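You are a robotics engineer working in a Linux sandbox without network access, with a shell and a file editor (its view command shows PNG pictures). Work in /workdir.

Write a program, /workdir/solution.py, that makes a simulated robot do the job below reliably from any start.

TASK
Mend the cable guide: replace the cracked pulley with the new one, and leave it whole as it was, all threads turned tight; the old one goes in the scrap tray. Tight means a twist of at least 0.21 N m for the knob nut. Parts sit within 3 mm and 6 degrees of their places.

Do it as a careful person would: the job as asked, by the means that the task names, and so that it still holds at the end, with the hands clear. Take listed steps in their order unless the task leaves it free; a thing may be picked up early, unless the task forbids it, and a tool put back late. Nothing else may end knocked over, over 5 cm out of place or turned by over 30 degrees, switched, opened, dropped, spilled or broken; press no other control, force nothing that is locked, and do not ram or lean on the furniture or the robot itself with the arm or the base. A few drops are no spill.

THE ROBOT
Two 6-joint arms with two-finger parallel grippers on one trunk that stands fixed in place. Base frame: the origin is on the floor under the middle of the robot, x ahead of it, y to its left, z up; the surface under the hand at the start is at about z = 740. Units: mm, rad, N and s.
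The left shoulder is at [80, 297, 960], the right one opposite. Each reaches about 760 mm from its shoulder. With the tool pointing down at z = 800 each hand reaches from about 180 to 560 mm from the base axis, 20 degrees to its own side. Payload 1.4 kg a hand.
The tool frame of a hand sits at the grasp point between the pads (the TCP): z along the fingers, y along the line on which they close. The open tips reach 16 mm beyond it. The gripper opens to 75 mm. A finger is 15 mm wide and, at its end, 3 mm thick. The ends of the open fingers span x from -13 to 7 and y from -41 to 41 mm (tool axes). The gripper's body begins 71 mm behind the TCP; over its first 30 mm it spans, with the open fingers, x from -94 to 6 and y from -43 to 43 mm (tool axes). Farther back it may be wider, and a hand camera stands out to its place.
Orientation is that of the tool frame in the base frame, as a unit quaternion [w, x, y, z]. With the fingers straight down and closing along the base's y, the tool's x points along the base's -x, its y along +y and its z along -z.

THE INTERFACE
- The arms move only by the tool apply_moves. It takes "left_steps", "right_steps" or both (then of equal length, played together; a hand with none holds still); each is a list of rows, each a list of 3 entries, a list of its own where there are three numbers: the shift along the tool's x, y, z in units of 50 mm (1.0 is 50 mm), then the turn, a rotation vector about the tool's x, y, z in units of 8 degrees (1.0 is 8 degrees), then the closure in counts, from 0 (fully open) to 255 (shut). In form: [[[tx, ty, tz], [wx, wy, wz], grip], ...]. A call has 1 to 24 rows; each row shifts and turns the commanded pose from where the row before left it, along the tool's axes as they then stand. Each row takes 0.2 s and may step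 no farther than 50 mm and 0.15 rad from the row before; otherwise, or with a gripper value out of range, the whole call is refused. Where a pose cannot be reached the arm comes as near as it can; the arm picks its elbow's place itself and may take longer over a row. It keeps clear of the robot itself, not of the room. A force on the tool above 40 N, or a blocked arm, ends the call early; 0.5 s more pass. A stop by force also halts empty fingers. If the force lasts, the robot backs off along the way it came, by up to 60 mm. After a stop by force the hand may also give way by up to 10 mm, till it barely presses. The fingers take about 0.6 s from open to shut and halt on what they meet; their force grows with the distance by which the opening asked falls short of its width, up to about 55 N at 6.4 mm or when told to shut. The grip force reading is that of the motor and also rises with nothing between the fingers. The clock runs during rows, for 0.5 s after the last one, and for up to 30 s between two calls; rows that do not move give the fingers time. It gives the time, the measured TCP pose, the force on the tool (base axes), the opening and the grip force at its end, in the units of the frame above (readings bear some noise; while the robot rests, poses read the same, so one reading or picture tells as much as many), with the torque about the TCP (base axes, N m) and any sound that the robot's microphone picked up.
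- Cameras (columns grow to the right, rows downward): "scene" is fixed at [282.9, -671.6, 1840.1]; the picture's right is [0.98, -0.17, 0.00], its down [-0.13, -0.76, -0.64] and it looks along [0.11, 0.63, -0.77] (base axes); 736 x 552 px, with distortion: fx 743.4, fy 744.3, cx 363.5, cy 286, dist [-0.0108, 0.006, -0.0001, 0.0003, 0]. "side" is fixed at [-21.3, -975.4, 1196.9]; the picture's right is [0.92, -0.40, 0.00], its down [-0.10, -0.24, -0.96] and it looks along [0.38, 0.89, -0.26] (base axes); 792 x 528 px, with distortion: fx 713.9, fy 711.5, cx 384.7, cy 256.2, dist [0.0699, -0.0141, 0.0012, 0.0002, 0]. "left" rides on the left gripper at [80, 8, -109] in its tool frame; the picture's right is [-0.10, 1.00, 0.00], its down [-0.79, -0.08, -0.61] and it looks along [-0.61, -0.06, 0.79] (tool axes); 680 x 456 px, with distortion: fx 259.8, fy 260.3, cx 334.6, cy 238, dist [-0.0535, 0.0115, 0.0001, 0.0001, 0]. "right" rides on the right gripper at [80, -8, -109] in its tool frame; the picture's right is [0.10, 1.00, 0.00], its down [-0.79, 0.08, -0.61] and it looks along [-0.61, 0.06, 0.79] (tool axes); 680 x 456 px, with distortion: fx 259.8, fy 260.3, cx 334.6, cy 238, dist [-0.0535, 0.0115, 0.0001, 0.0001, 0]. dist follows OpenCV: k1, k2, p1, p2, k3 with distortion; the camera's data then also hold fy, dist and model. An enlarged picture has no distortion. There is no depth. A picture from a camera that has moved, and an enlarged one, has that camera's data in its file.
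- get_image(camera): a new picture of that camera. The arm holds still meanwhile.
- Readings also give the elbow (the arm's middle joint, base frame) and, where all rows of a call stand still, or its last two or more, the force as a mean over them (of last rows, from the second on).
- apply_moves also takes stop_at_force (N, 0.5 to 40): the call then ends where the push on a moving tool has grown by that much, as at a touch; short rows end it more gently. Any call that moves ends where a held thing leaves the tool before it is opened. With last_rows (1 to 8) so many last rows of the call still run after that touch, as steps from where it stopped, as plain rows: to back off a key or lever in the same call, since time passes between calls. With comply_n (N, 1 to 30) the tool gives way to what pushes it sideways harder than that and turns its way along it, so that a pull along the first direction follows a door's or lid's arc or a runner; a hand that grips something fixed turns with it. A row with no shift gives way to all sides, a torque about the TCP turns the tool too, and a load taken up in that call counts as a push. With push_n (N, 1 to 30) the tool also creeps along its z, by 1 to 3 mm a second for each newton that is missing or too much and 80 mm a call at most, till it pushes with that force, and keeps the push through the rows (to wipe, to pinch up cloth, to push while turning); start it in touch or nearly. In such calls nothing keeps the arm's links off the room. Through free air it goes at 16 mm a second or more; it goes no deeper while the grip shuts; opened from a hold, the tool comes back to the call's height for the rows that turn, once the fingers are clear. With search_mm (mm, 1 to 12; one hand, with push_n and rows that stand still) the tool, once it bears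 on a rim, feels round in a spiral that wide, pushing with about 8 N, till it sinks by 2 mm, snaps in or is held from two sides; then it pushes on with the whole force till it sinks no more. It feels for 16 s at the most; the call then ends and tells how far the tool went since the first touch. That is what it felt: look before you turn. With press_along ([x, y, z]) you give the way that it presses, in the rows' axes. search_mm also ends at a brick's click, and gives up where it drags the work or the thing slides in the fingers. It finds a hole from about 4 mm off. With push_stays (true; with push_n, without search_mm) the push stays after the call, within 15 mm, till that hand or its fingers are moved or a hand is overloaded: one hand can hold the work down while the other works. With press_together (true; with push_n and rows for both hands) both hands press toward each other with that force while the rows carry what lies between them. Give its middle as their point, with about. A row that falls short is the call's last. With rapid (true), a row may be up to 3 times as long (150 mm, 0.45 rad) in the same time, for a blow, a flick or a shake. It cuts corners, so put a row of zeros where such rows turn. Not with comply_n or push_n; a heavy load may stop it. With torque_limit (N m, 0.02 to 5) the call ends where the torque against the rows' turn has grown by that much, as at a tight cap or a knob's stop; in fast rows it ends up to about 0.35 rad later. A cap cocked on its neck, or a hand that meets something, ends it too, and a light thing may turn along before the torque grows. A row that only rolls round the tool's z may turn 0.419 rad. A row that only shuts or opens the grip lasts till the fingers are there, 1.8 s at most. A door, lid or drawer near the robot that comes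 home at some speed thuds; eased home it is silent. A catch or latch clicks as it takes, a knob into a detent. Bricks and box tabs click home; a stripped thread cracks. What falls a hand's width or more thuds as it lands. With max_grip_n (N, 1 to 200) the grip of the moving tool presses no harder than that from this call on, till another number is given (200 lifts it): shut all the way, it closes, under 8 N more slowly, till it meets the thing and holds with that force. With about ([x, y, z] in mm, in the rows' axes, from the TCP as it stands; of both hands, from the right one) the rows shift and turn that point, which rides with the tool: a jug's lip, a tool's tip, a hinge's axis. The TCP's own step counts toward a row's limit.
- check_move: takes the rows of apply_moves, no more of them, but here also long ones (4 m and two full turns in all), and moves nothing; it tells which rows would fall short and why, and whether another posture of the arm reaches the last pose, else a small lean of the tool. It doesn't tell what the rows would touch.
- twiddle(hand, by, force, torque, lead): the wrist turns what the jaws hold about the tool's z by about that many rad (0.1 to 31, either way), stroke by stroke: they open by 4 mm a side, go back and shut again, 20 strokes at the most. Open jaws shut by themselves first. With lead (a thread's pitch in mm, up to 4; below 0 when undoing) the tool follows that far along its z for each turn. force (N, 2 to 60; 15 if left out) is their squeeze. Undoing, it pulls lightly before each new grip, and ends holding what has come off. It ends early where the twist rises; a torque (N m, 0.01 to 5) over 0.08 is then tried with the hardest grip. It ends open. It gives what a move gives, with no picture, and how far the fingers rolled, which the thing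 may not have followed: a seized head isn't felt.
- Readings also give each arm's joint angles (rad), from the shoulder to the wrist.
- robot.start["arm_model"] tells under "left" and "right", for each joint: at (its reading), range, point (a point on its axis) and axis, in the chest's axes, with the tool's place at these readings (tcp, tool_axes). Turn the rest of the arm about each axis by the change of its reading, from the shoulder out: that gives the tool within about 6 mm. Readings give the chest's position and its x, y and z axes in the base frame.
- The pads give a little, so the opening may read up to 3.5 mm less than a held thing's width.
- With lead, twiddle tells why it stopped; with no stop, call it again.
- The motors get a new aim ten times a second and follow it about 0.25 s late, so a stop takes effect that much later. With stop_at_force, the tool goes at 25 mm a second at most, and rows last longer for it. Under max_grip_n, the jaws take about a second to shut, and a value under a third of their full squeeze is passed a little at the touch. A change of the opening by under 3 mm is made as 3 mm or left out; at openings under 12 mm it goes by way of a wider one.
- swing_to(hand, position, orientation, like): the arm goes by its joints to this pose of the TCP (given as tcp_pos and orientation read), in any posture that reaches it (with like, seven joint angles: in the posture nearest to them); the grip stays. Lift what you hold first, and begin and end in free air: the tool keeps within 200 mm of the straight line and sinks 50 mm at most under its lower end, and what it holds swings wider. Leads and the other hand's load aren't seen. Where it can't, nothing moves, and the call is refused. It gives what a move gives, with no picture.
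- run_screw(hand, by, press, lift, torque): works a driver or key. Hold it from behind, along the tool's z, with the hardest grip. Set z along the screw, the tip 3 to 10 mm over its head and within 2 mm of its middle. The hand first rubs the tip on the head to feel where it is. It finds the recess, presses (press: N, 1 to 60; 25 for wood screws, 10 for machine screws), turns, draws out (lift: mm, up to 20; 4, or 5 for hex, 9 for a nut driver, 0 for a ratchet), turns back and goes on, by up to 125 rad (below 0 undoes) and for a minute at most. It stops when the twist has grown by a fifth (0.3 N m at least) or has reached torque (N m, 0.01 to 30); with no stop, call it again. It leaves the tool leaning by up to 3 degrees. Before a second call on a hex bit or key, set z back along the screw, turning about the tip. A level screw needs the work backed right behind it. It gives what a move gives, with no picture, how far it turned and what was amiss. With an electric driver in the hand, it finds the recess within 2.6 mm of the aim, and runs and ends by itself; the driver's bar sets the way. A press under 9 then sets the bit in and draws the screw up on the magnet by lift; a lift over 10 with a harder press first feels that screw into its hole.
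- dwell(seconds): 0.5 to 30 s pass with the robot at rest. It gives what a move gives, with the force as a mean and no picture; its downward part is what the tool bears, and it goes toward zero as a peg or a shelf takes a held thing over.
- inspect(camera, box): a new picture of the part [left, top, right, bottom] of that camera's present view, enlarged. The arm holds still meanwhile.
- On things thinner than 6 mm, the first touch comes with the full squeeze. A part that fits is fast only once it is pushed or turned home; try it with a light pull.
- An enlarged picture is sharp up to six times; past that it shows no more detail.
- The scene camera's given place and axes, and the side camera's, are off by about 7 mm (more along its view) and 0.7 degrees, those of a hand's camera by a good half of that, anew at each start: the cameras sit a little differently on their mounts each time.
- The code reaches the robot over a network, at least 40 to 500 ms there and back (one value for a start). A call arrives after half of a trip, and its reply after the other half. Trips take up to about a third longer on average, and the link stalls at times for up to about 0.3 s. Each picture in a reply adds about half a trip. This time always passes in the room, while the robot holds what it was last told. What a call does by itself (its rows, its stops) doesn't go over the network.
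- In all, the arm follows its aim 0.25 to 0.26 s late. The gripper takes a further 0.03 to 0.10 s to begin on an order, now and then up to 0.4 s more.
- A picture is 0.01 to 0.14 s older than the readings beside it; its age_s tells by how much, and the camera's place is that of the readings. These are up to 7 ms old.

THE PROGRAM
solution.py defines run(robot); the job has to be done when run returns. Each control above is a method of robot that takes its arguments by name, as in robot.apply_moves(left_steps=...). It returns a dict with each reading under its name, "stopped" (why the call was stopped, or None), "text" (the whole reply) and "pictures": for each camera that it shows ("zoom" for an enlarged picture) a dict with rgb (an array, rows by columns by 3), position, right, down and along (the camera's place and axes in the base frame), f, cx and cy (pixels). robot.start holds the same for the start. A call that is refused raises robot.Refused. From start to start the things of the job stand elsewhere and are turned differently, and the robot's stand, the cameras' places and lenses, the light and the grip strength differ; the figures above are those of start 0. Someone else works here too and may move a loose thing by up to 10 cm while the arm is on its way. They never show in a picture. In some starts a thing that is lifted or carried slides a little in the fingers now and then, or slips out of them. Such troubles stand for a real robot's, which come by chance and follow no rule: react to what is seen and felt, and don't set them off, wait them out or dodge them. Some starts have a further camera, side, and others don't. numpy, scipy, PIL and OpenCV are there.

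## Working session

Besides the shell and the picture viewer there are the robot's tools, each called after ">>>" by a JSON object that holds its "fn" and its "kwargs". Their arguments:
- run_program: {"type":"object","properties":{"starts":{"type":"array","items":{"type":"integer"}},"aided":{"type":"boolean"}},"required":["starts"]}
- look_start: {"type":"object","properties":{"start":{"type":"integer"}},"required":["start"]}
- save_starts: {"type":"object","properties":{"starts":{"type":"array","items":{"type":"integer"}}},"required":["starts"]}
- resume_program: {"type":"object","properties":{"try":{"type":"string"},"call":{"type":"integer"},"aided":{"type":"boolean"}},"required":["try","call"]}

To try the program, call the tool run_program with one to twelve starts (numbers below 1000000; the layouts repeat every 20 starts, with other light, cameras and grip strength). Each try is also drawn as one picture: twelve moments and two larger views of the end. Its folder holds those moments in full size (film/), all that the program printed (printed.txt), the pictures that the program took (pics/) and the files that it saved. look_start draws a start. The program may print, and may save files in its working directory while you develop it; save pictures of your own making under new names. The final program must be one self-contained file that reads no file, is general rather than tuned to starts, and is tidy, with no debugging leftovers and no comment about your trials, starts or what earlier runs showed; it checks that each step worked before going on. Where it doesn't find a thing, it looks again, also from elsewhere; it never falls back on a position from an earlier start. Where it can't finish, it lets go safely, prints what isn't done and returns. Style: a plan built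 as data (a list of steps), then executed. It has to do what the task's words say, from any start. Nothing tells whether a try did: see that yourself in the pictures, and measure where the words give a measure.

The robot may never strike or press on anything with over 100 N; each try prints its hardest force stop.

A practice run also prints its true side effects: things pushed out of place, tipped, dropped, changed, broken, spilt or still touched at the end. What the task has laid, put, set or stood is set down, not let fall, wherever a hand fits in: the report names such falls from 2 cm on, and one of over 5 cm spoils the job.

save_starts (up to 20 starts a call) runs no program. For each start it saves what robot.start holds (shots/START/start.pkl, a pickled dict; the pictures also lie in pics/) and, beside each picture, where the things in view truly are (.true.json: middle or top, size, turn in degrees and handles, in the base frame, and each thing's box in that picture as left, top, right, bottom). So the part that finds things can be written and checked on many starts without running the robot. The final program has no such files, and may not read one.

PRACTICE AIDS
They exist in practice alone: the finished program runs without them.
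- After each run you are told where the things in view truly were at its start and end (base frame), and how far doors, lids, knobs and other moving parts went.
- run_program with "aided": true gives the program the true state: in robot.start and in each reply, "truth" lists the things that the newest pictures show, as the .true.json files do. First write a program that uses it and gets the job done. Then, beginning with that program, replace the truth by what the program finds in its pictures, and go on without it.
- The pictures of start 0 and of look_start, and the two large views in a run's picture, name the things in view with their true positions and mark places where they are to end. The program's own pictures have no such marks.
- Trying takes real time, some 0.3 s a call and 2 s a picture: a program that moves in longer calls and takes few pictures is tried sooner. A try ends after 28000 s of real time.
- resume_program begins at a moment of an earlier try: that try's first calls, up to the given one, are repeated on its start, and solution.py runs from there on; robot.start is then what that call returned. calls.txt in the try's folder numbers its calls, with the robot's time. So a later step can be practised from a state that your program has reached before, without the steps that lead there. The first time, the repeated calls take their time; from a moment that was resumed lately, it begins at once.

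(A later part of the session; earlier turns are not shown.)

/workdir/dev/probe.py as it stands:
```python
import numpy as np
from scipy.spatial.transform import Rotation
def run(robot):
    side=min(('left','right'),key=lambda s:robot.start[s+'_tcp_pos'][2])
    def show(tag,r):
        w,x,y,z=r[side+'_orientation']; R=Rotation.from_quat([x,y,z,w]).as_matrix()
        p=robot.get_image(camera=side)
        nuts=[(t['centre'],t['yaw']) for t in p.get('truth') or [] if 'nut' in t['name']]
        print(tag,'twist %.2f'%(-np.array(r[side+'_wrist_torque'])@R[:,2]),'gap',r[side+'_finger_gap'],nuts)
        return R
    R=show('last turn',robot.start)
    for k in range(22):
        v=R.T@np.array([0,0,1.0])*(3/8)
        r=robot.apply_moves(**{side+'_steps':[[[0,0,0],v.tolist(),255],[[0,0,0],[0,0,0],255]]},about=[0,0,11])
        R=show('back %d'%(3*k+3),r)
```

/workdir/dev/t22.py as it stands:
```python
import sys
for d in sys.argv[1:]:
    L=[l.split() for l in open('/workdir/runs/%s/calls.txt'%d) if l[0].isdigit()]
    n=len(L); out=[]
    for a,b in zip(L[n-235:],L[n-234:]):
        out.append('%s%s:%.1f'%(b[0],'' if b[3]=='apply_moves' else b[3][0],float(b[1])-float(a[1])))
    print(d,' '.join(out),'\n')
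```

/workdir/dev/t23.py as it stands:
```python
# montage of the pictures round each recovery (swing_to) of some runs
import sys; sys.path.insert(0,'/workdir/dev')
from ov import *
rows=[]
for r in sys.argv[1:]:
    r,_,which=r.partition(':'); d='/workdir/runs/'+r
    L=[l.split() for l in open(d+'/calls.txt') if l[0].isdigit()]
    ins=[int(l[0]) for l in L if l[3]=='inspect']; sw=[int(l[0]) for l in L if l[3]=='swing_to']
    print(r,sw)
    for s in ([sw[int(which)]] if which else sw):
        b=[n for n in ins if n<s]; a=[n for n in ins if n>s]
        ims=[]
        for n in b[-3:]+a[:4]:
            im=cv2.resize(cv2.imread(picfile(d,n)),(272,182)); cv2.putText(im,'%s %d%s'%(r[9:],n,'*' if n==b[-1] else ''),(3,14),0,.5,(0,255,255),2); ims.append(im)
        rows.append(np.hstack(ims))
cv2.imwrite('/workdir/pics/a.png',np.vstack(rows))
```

```bash
cd /workdir && cmp solution.py dev/final_v2.py && echo final; python3 dev/t23.py 042_start88 042_start92 042_start96; python3 dev/t22.py 042_start92 042_start95
```

```text
final
042_start88 [285]
042_start92 [259]
042_start96 [292]
042_start92 417i:0.5 418:3.6 419i:0.1 420:1.9 421:1.5 422:2.9 423:3.9 424:1.5 425:3.9 426:1.5 427:1.5 428:2.9 429:4.0 430:1.9 431:3.9 432:2.9 433:3.9 434:1.5 435:3.9 436i:0.2 437i:0.6 438:2.4 439:2.9 440:3.9 441:1.5 442:3.9 443:2.7 444:3.9 445:1.5 446:3.9 447:3.0 448:3.9 449:1.5 450:1.7 451:4.3 452i:0.2 453i:0.5 454:2.5 455:1.5 456:2.7 457:4.0 458:1.5 459:1.7 460:4.3 461:1.5 462:1.5 463:2.7 464:3.9 465:1.5 466:1.7 467:4.3 468:1.5 469:2.9 470:4.0 471:1.5 472:1.7 473:4.3 474i:0.2 475i:0.6 476:2.5 477:2.9 478:4.0 479:1.5 480:1.6 481:4.4 482i:0.2 483i:0.5 484:2.5 485:1.5 486:1.5 487:1.5 488:2.1 489:2.1 490:2.1 491:2.1 492:2.1 493:2.1 494:2.1 495:2.1 496:2.1 497:2.1 498:2.1 499:2.1 500:1.7 501:1.7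 502:1.5 503:2.1 504i:0.2 505i:1.0 506:2.7 507:3.8 508i:0.2 509i:1.0 510:4.3 511i:0.2 512i:1.2 513:3.9 514:2.5 515:1.9 516:2.1 517i:0.2 518i:1.0 519:4.0 520i:0.2 521i:1.0 522:2.6 523i:0.2 524:2.3 525:1.5 526:1.5 527:1.5 528i:0.2 529:2.2 530:1.5 531i:0.2 532:3.0 533:1.9 534:2.1 535i:0.2 536:2.6 537:1.5 538:2.1 539i:0.2 540i:0.5 541:2.6 542:4.7 543i:0.2 544i:0.9 545:3.7 546i:0.3 547:2.2 548:1.5 549:2.7 550:3.9 551:1.5 552:3.9 553:1.5 554:2.9 555:3.9 556:1.5 557:4.0 558:1.5 559:2.9 560:3.9 561:1.5 562:3.9 563i:0.2 564i:0.9 565:4.0 566:4.0 567:1.5 568:3.9 569:2.7 570:3.9 571:1.5 572:1.7 573:4.5 574:1.5 575:2.8 576:4.0 577:1.5 578:1.7 579:4.3 580i:0.2 581i:0.5 582:2.5 583:3.1 584:4.0 585:1.5 586:1.7 587:4.3 588:1.5 589:2.9 590:4.0 591:1.5 592:1.7 593:4.3 594i:0.2 595i:1.1 596:2.7 597:2.7 598:3.9 599:1.5 600:1.7 601:4.6 602i:0.2 603i:0.9 604:2.6 605:2.0 606:1.5 607:2.1 608:2.1 609:2.1 610:2.1 611:2.1 612:2.1 613:2.1 614:2.1 615:2.1 616:2.1 617:2.1 618:2.1 619:2.1 620:2.1 621:1.5 622:1.7 623:4.3 624i:0.2 625i:1.1 626:2.4 627:1.5 628:2.0 629:1.5 630:2.1 631:2.1 632:2.1 633:2.2 634:2.1 635:2.0 636:2.2 637:2.1 638:2.1 639:2.1 640:2.1 641:2.1 642:2.1 643:1.7 644:1.7 645:1.5 646:2.1 647i:0.2 648i:0.7 649:4.8 650:3.7 

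042_start95 513:1.4 514:1.4 515:2.7 516:2.8 517:1.4 518:1.6 519:3.2 520i:0.0 521i:0.8 522:2.5 523:1.4 524:2.8 525:2.8 526:1.3 527:1.6 528:3.2 529:1.4 530:2.7 531:2.8 532:1.4 533:1.6 534:3.2 535:1.3 536:2.8 537:2.8 538:1.4 539:1.5 540:3.3 541i:0.0 542i:0.8 543:2.3 544:2.8 545:2.8 546:1.4 547:1.7 548:3.2 549:1.4 550:1.4 551:2.8 552:2.7 553:1.4 554:1.6 555:3.2 556:1.3 557:2.6 558:2.8 559:1.4 560:1.5 561:3.2 562i:0.1 563i:1.5 564:2.4 565:1.3 566:2.6 567:2.8 568:1.4 569:1.4 570:3.1 571i:0.1 572i:1.6 573:2.4 574:1.5 575:1.4 576:2.0 577:2.0 578:1.9 579:2.0 580:2.0 581:2.0 582:1.9 583:2.0 584:1.4 585:1.3 586:1.6 587:3.2 588i:0.1 589i:1.5 590:2.3 591:1.9 592:1.4 593:2.0 594:2.0 595:1.9 596:2.0 597:2.0 598:2.0 599:2.0 600:2.1 601:1.6 602:1.4 603:1.6 604:3.2 605i:0.0 606i:0.8 607:2.4 608:1.8 609:1.4 610:1.6 611:1.4 612:1.9 613i:0.1 614i:0.8 615:7.9 616:1.1 617:4.5 618i:0.1 619i:0.8 620:4.1 621i:0.0 622i:0.7 623:4.1 624:2.3 625:1.3 626:1.4 627:2.0 628:2.2 629i:0.0 630i:0.7 631:3.6 632i:0.1 633i:0.8 634:2.7 635i:0.1 636:2.4 637:2.0 638i:0.0 639:2.9 640:1.4 641:2.0 642i:0.0 643i:0.4 644:2.4 645:4.6 646i:0.0 647i:0.7 648:3.8 649i:0.0 650:2.2 651:2.8 652:3.8 653:1.3 654:3.8 655:1.4 656:2.6 657:3.8 658:1.4 659:3.7 660:2.8 661:3.8 662:1.4 663:3.8 664i:0.0 665i:0.8 666:3.5 667:3.8 668:1.4 669:3.7 670:2.6 671:3.8 672:1.4 673:1.6 674:4.2 675:2.7 676:3.8 677:1.4 678:1.6 679:4.2 680i:0.1 681i:0.7 682:2.3 683:1.3 684:2.6 685:3.8 686:1.4 687:1.6 688:4.2 689:1.3 690:3.0 691:3.8 692:1.4 693:1.6 694:4.2 695i:0.0 696i:1.0 697:2.2 698:2.6 699:4.0 700:1.4 701:1.6 702:4.2 703i:0.0 704i:0.8 705:2.4 706:1.4 707:2.0 708:1.9 709:2.0 710:2.0 711:1.9 712:2.0 713:2.0 714:2.0 715:2.0 716:1.9 717:2.0 718:2.0 719:1.9 720:2.0 721:1.4 722:1.6 723:4.2 724i:0.0 725i:0.8 726:2.7 727:1.4 728:2.0 729:2.0 730:1.9 731:2.0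 732:2.0 733:2.0 734:2.0 735:1.9 736:2.0 737:2.0 738:2.0 739:1.9 740:1.6 741:1.6 742:1.3 743:2.0 744i:0.1 745i:0.2 746:5.4 
```

View /workdir/pics/a.png

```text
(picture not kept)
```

```bash
cd /workdir && cp dev/probe.py solution.py
```

```text
(no output)
```

>>> {"fn": "resume_program", "kwargs": {"try": "042_start92", "call": 501, "aided": true}}

```text
start 92: the program ran to its end; ended at 1113 s after 45 calls; force stops 0; side effects: guide nut0 is still touched; picture: runs/043_start92/film.png
truly, at the start (base frame, mm): new pulley middle [449.0, 488.0, 756.0], turned 91.0 degrees; cover bar middle [432.0, 115.0, 795.0], turned -90.0 degrees; knob nut middle [432.0, 171.0, 807.0], turned -90.0 degrees; knob nut middle [432.0, 59.0, 807.0], turned -90.0 degrees; cracked pulley middle [432.0, 115.0, 772.0], turned -90.0 degrees; guide scrap top [472.0, -165.0, 757.0], turned -90.0 degrees; guide parts board middle [402.0, 115.0, 751.0], turned -90.0 degrees; guide frame middle [432.0, 115.0, 785.0], turned -90.0 degrees; scrap tray middle [472.0, -165.0, 768.0], turned -90.0 degrees; guide leaflet middle [641.0, 115.0, 873.0], turned -90.0 degrees
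truly, at the end (base frame, mm): new pulley middle [432.0, 114.0, 773.0], turned -57.0 degrees; cover bar middle [432.0, 114.0, 795.0], turned -89.0 degrees; knob nut middle [431.0, 170.0, 807.0], turned 134.0 degrees; knob nut middle [440.0, -21.0, 761.0], turned 63.0 degrees; cracked pulley middle [469.0, -167.0, 766.0], turned -101.0 degrees; guide scrap top [472.0, -167.0, 757.0], turned -90.0 degrees; guide frame middle [432.0, 114.0, 785.0], turned -89.0 degrees; guide parts board middle [402.0, 115.0, 751.0], turned -90.0 degrees; guide leaflet middle [641.0, 115.0, 873.0], turned -90.0 degrees; scrap tray middle [472.0, -167.0, 768.0], turned -90.0 degrees
last turn twist 0.52 gap 27.4 [([433.0, 171.0, 807.0], 74.0), ([440.0, -21.0, 761.0], 63.0)]
back 3 twist 0.02 gap 27.4 [([433.0, 171.0, 807.0], 74.0), ([440.0, -21.0, 761.0], 63.0)]
back 6 twist -0.37 gap 27.4 [([432.0, 171.0, 807.0], 74.0), ([440.0, -21.0, 761.0], 63.0)]
back 9 twist -0.58 gap 27.4 [([431.0, 170.0, 807.0], 75.0), ([440.0, -21.0, 761.0], 63.0)]
back 12 twist -0.53 gap 27.4 [([431.0, 170.0, 807.0], 78.0), ([440.0, -21.0, 761.0], 63.0)]
back 15 twist -0.49 gap 27.4 [([431.0, 170.0, 807.0], 82.0), ([440.0, -21.0, 761.0], 63.0)]
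back 18 twist -0.41 gap 27.4 [([431.0, 170.0, 807.0], 85.0), ([440.0, -21.0, 761.0], 63.0)]
back 21 twist -0.37 gap 27.4 [([431.0, 170.0, 807.0], 88.0), ([440.0, -21.0, 761.0], 63.0)]
back 24 twist -0.28 gap 27.4 [([431.0, 170.0, 807.0], 91.0), ([440.0, -21.0, 761.0], 63.0)]
back 27 twist -0.25 gap 27.4 [([431.0, 170.0, 807.0], 95.0), ([440.0, -21.0, 761.0], 63.0)]
back 30 twist -0.18 gap 27.4 [([431.0, 170.0, 807.0], 98.0), ([440.0, -21.0, 761.0], 63.0)]
back 33 twist -0.23 gap 27.4 [([431.0, 170.0, 807.0], 101.0), ([440.0, -21.0, 761.0], 63.0)]
back 36 twist -0.20 gap 27.4 [([431.0, 170.0, 807.0], 104.0), ([440.0, -21.0, 761.0], 63.0)]
back 39 twist -0.17 gap 27.4 [([431.0, 170.0, 807.0], 107.0), ([440.0, -21.0, 761.0], 63.0)]
back 42 twist -0.16 gap 27.4 [([431.0, 170.0, 807.0], 110.0), ([440.0, -21.0, 761.0], 63.0)]
back 45 twist -0.20 gap 27.4 [([431.0, 170.0, 807.0], 113.0), ([440.0, -21.0, 761.0], 63.0)]
back 48 twist -0.16 gap 27.4 [([431.0, 170.0, 807.0], 116.0), ([440.0, -21.0, 761.0], 63.0)]
back 51 twist -0.16 gap 27.4 [([431.0, 170.0, 807.0], 120.0), ([440.0, -21.0, 761.0], 63.0)]
back 54 twist -0.19 gap 27.4 [([431.0, 170.0, 807.0], 122.0), ([440.0, -21.0, 761.0], 63.0)]
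back 57 twist -0.20 gap 27.4 [([431.0, 170.0, 807.0], 125.0), ([440.0, -21.0, 761.0], 63.0)]
back 60 twist -0.17 gap 27.4 [([431.0, 170.0, 807.0], 128.0), ([440.0, -21.0, 761.0], 63.0)]
back 63 twist -0.14 gap 27.4 [([431.0, 170.0, 807.0], 131.0), ([440.0, -21.0, 761.0], 63.0)]
back 66 twist -0.21 gap 27.4 [([431.0, 170.0, 807.0], 134.0), ([440.0, -21.0, 761.0], 63.0)]
```

>>> {"fn": "resume_program", "kwargs": {"try": "042_start95", "call": 610, "aided": true}}

```text
start 95: the program ran to its end; ended at 1207 s after 45 calls; force stops 0; side effects: guide nut0 is still touched; picture: runs/044_start95/film.png
truly, at the start (base frame, mm): new pulley middle [570.0, 256.0, 762.0], turned 66.0 degrees; cover bar middle [482.0, -35.0, 795.0], turned -90.0 degrees; knob nut middle [482.0, 21.0, 807.0], turned -90.0 degrees; knob nut middle [482.0, -91.0, 807.0], turned -90.0 degrees; cracked pulley middle [482.0, -35.0, 772.0], turned -90.0 degrees; guide scrap top [522.0, -315.0, 757.0], turned -90.0 degrees; guide parts board middle [452.0, -35.0, 751.0], turned -90.0 degrees; guide frame middle [482.0, -35.0, 785.0], turned -90.0 degrees; scrap tray middle [522.0, -315.0, 768.0], turned -90.0 degrees; guide leaflet middle [691.0, -35.0, 873.0], turned -90.0 degrees
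truly, at the end (base frame, mm): new pulley middle [482.0, -35.0, 773.0], turned 36.0 degrees; cover bar middle [483.0, -36.0, 795.0], turned -89.0 degrees; knob nut middle [481.0, 21.0, 808.0], turned -120.0 degrees; knob nut middle [494.0, -171.0, 761.0], turned 63.0 degrees; cracked pulley middle [519.0, -317.0, 766.0], turned -149.0 degrees; guide scrap top [522.0, -315.0, 757.0], turned -90.0 degrees; guide frame middle [482.0, -35.0, 786.0], turned -89.0 degrees; guide parts board middle [452.0, -35.0, 751.0], turned -90.0 degrees; guide leaflet middle [691.0, -35.0, 873.0], turned -90.0 degrees; scrap tray middle [522.0, -315.0, 768.0], turned -90.0 degrees
last turn twist 0.63 gap 27.6 [([483.0, 21.0, 807.0], -178.0), ([494.0, -171.0, 761.0], 63.0)]
back 3 twist 0.14 gap 27.6 [([483.0, 21.0, 807.0], -178.0), ([494.0, -171.0, 761.0], 63.0)]
back 6 twist -0.25 gap 27.6 [([483.0, 21.0, 807.0], -178.0), ([494.0, -171.0, 761.0], 63.0)]
back 9 twist -0.38 gap 27.6 [([482.0, 21.0, 807.0], -177.0), ([494.0, -171.0, 761.0], 63.0)]
back 12 twist -0.62 gap 27.6 [([481.0, 21.0, 807.0], -176.0), ([494.0, -171.0, 761.0], 63.0)]
back 15 twist -0.58 gap 27.6 [([481.0, 21.0, 807.0], -173.0), ([494.0, -171.0, 761.0], 63.0)]
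back 18 twist -0.50 gap 27.6 [([481.0, 21.0, 807.0], -170.0), ([494.0, -171.0, 761.0], 63.0)]
back 21 twist -0.46 gap 27.6 [([481.0, 21.0, 807.0], -167.0), ([494.0, -171.0, 761.0], 63.0)]
back 24 twist -0.44 gap 27.6 [([481.0, 21.0, 807.0], -163.0), ([494.0, -171.0, 761.0], 63.0)]
back 27 twist -0.42 gap 27.6 [([481.0, 21.0, 807.0], -160.0), ([494.0, -171.0, 761.0], 63.0)]
back 30 twist -0.39 gap 27.6 [([481.0, 21.0, 807.0], -157.0), ([494.0, -171.0, 761.0], 63.0)]
back 33 twist -0.28 gap 27.6 [([481.0, 21.0, 807.0], -153.0), ([494.0, -171.0, 761.0], 63.0)]
back 36 twist -0.31 gap 27.6 [([481.0, 21.0, 807.0], -150.0), ([494.0, -171.0, 761.0], 63.0)]
back 39 twist -0.23 gap 27.6 [([481.0, 21.0, 807.0], -147.0), ([494.0, -171.0, 761.0], 63.0)]
back 42 twist -0.22 gap 27.6 [([481.0, 21.0, 807.0], -144.0), ([494.0, -171.0, 761.0], 63.0)]
back 45 twist -0.20 gap 27.6 [([481.0, 21.0, 807.0], -141.0), ([494.0, -171.0, 761.0], 63.0)]
back 48 twist -0.18 gap 27.6 [([481.0, 21.0, 807.0], -138.0), ([494.0, -171.0, 761.0], 63.0)]
back 51 twist -0.16 gap 27.6 [([481.0, 21.0, 807.0], -135.0), ([494.0, -171.0, 761.0], 63.0)]
back 54 twist -0.21 gap 27.6 [([481.0, 21.0, 807.0], -132.0), ([494.0, -171.0, 761.0], 63.0)]
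back 57 twist -0.21 gap 27.6 [([481.0, 21.0, 807.0], -129.0), ([494.0, -171.0, 761.0], 63.0)]
back 60 twist -0.17 gap 27.6 [([481.0, 21.0, 808.0], -125.0), ([494.0, -171.0, 761.0], 63.0)]
back 63 twist -0.19 gap 27.6 [([481.0, 21.0, 808.0], -123.0), ([494.0, -171.0, 761.0], 63.0)]
back 66 twist -0.17 gap 27.6 [([481.0, 21.0, 808.0], -120.0), ([494.0, -171.0, 761.0], 63.0)]
```

```bash
cd /workdir && cp dev/final_v2.py solution.py && cmp solution.py runs/042_start95/solution.py && echo restored; cat > dev/t26.py <<'E'
# per run: the picture that shows most bronze at its middle (collar on the axle), and the last picture of the guide
import sys,glob,os,cv2,numpy as np
ims=[]
for d in sorted(glob.glob('/workdir/runs/%s_start*'%sys.argv[1])):
    fs=sorted(glob.glob(d+'/pics/*_zoom.png'),key=lambda f:int(os.path.basename(f).split('_')[0]))
    best=(0,None)
    for f in fs[int(len(fs)*.45):]:
        im=cv2.resize(cv2.imread(f),(170,114)); h=cv2.cvtColor(im,cv2.COLOR_BGR2HSV).astype(int)
        o=((h[...,0]>6)&(h[...,0]<17)&(h[...,1]>135)&(h[...,2]>70))[35:85,55:115].mean(); w=((h[...,1]<45)&(h[...,2]>70))[15:100,35:135].mean()
        if o*w>best[0]: best=(o*w,f)
    for f in (best[1],fs[-2]):
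        im=cv2.resize(cv2.imread(f),(306,205)); cv2.putText(im,d.split('start')[1]+' '+os.path.basename(f)[:3],(3,15),0,.55,(0,255,255),2); ims.append(im)
cv2.imwrite('/workdir/pics/a.png',np.vstack([np.hstack(ims[i:i+6]) for i in range(0,len(ims),6)]))
E
python3 dev/t26.py 042
```

```text
restored
```

View /workdir/pics/a.png

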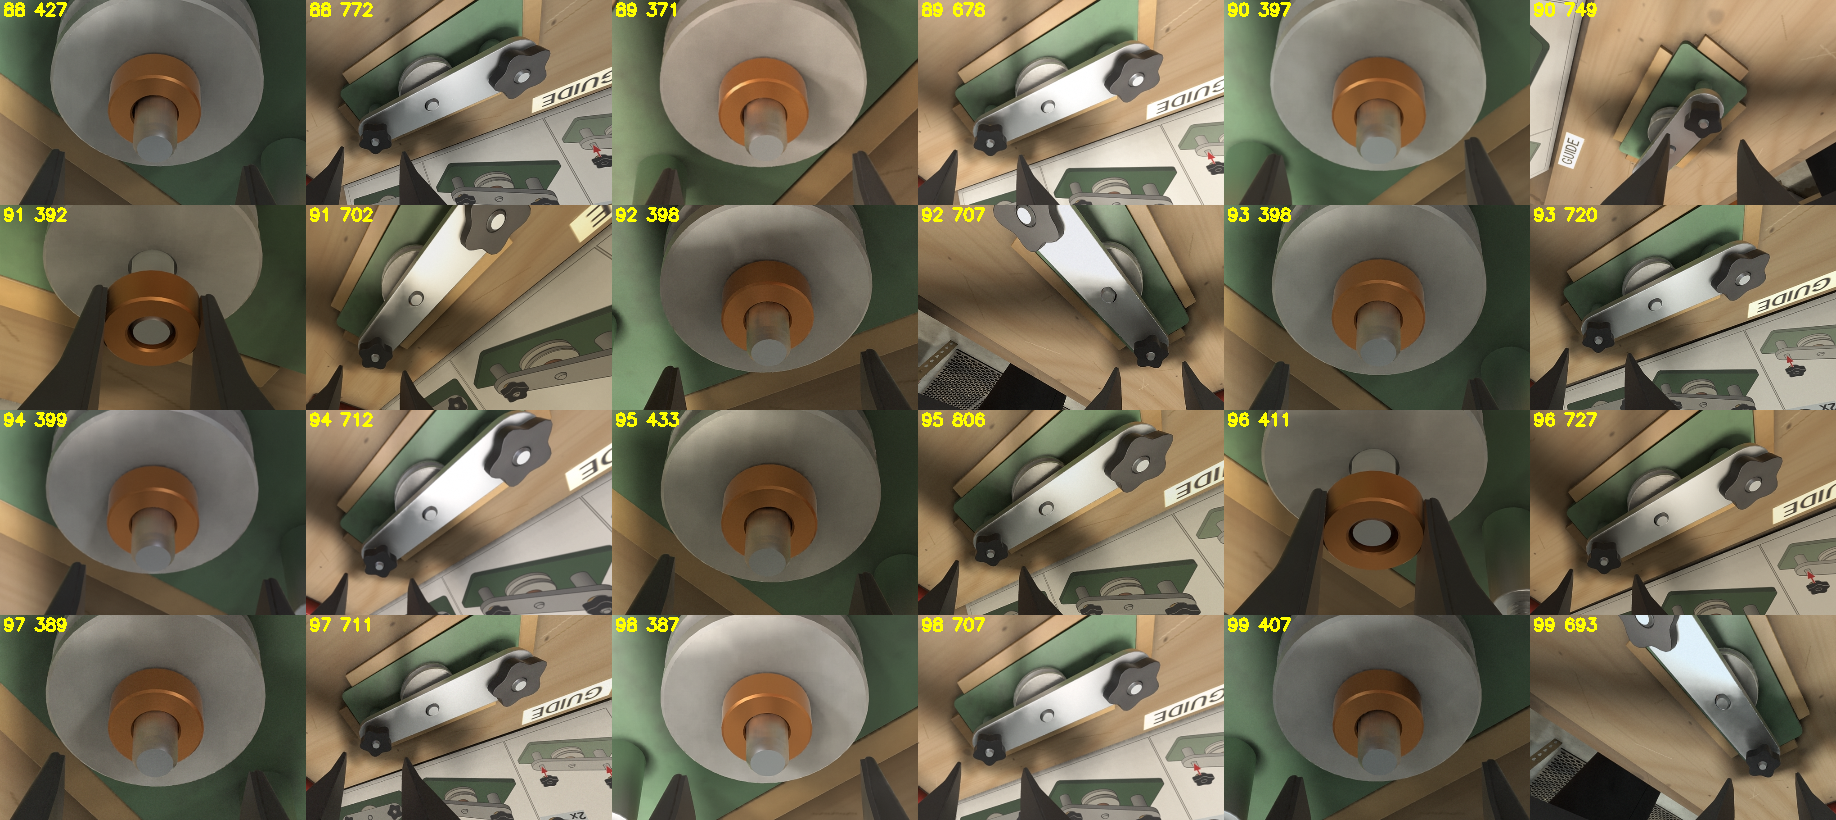

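```bash
cd /workdir && cmp solution.py dev/final_v2.py && cmp solution.py runs/042_start95/solution.py && python3 -c "import ast;ast.parse(open('solution.py').read());print('same as tested, parses')" && wc -l solution.py && grep -nE "open\(|truth|pickle|imwrite|\.save\(" solution.py; ls -d runs/042_*
```

```text
same as tested, parses
1981 solution.py
runs/042_start88
runs/042_start89
runs/042_start90
runs/042_start91
runs/042_start92
runs/042_start93
runs/042_start94
runs/042_start95
runs/042_start96
runs/042_start97
runs/042_start98
runs/042_start99
```

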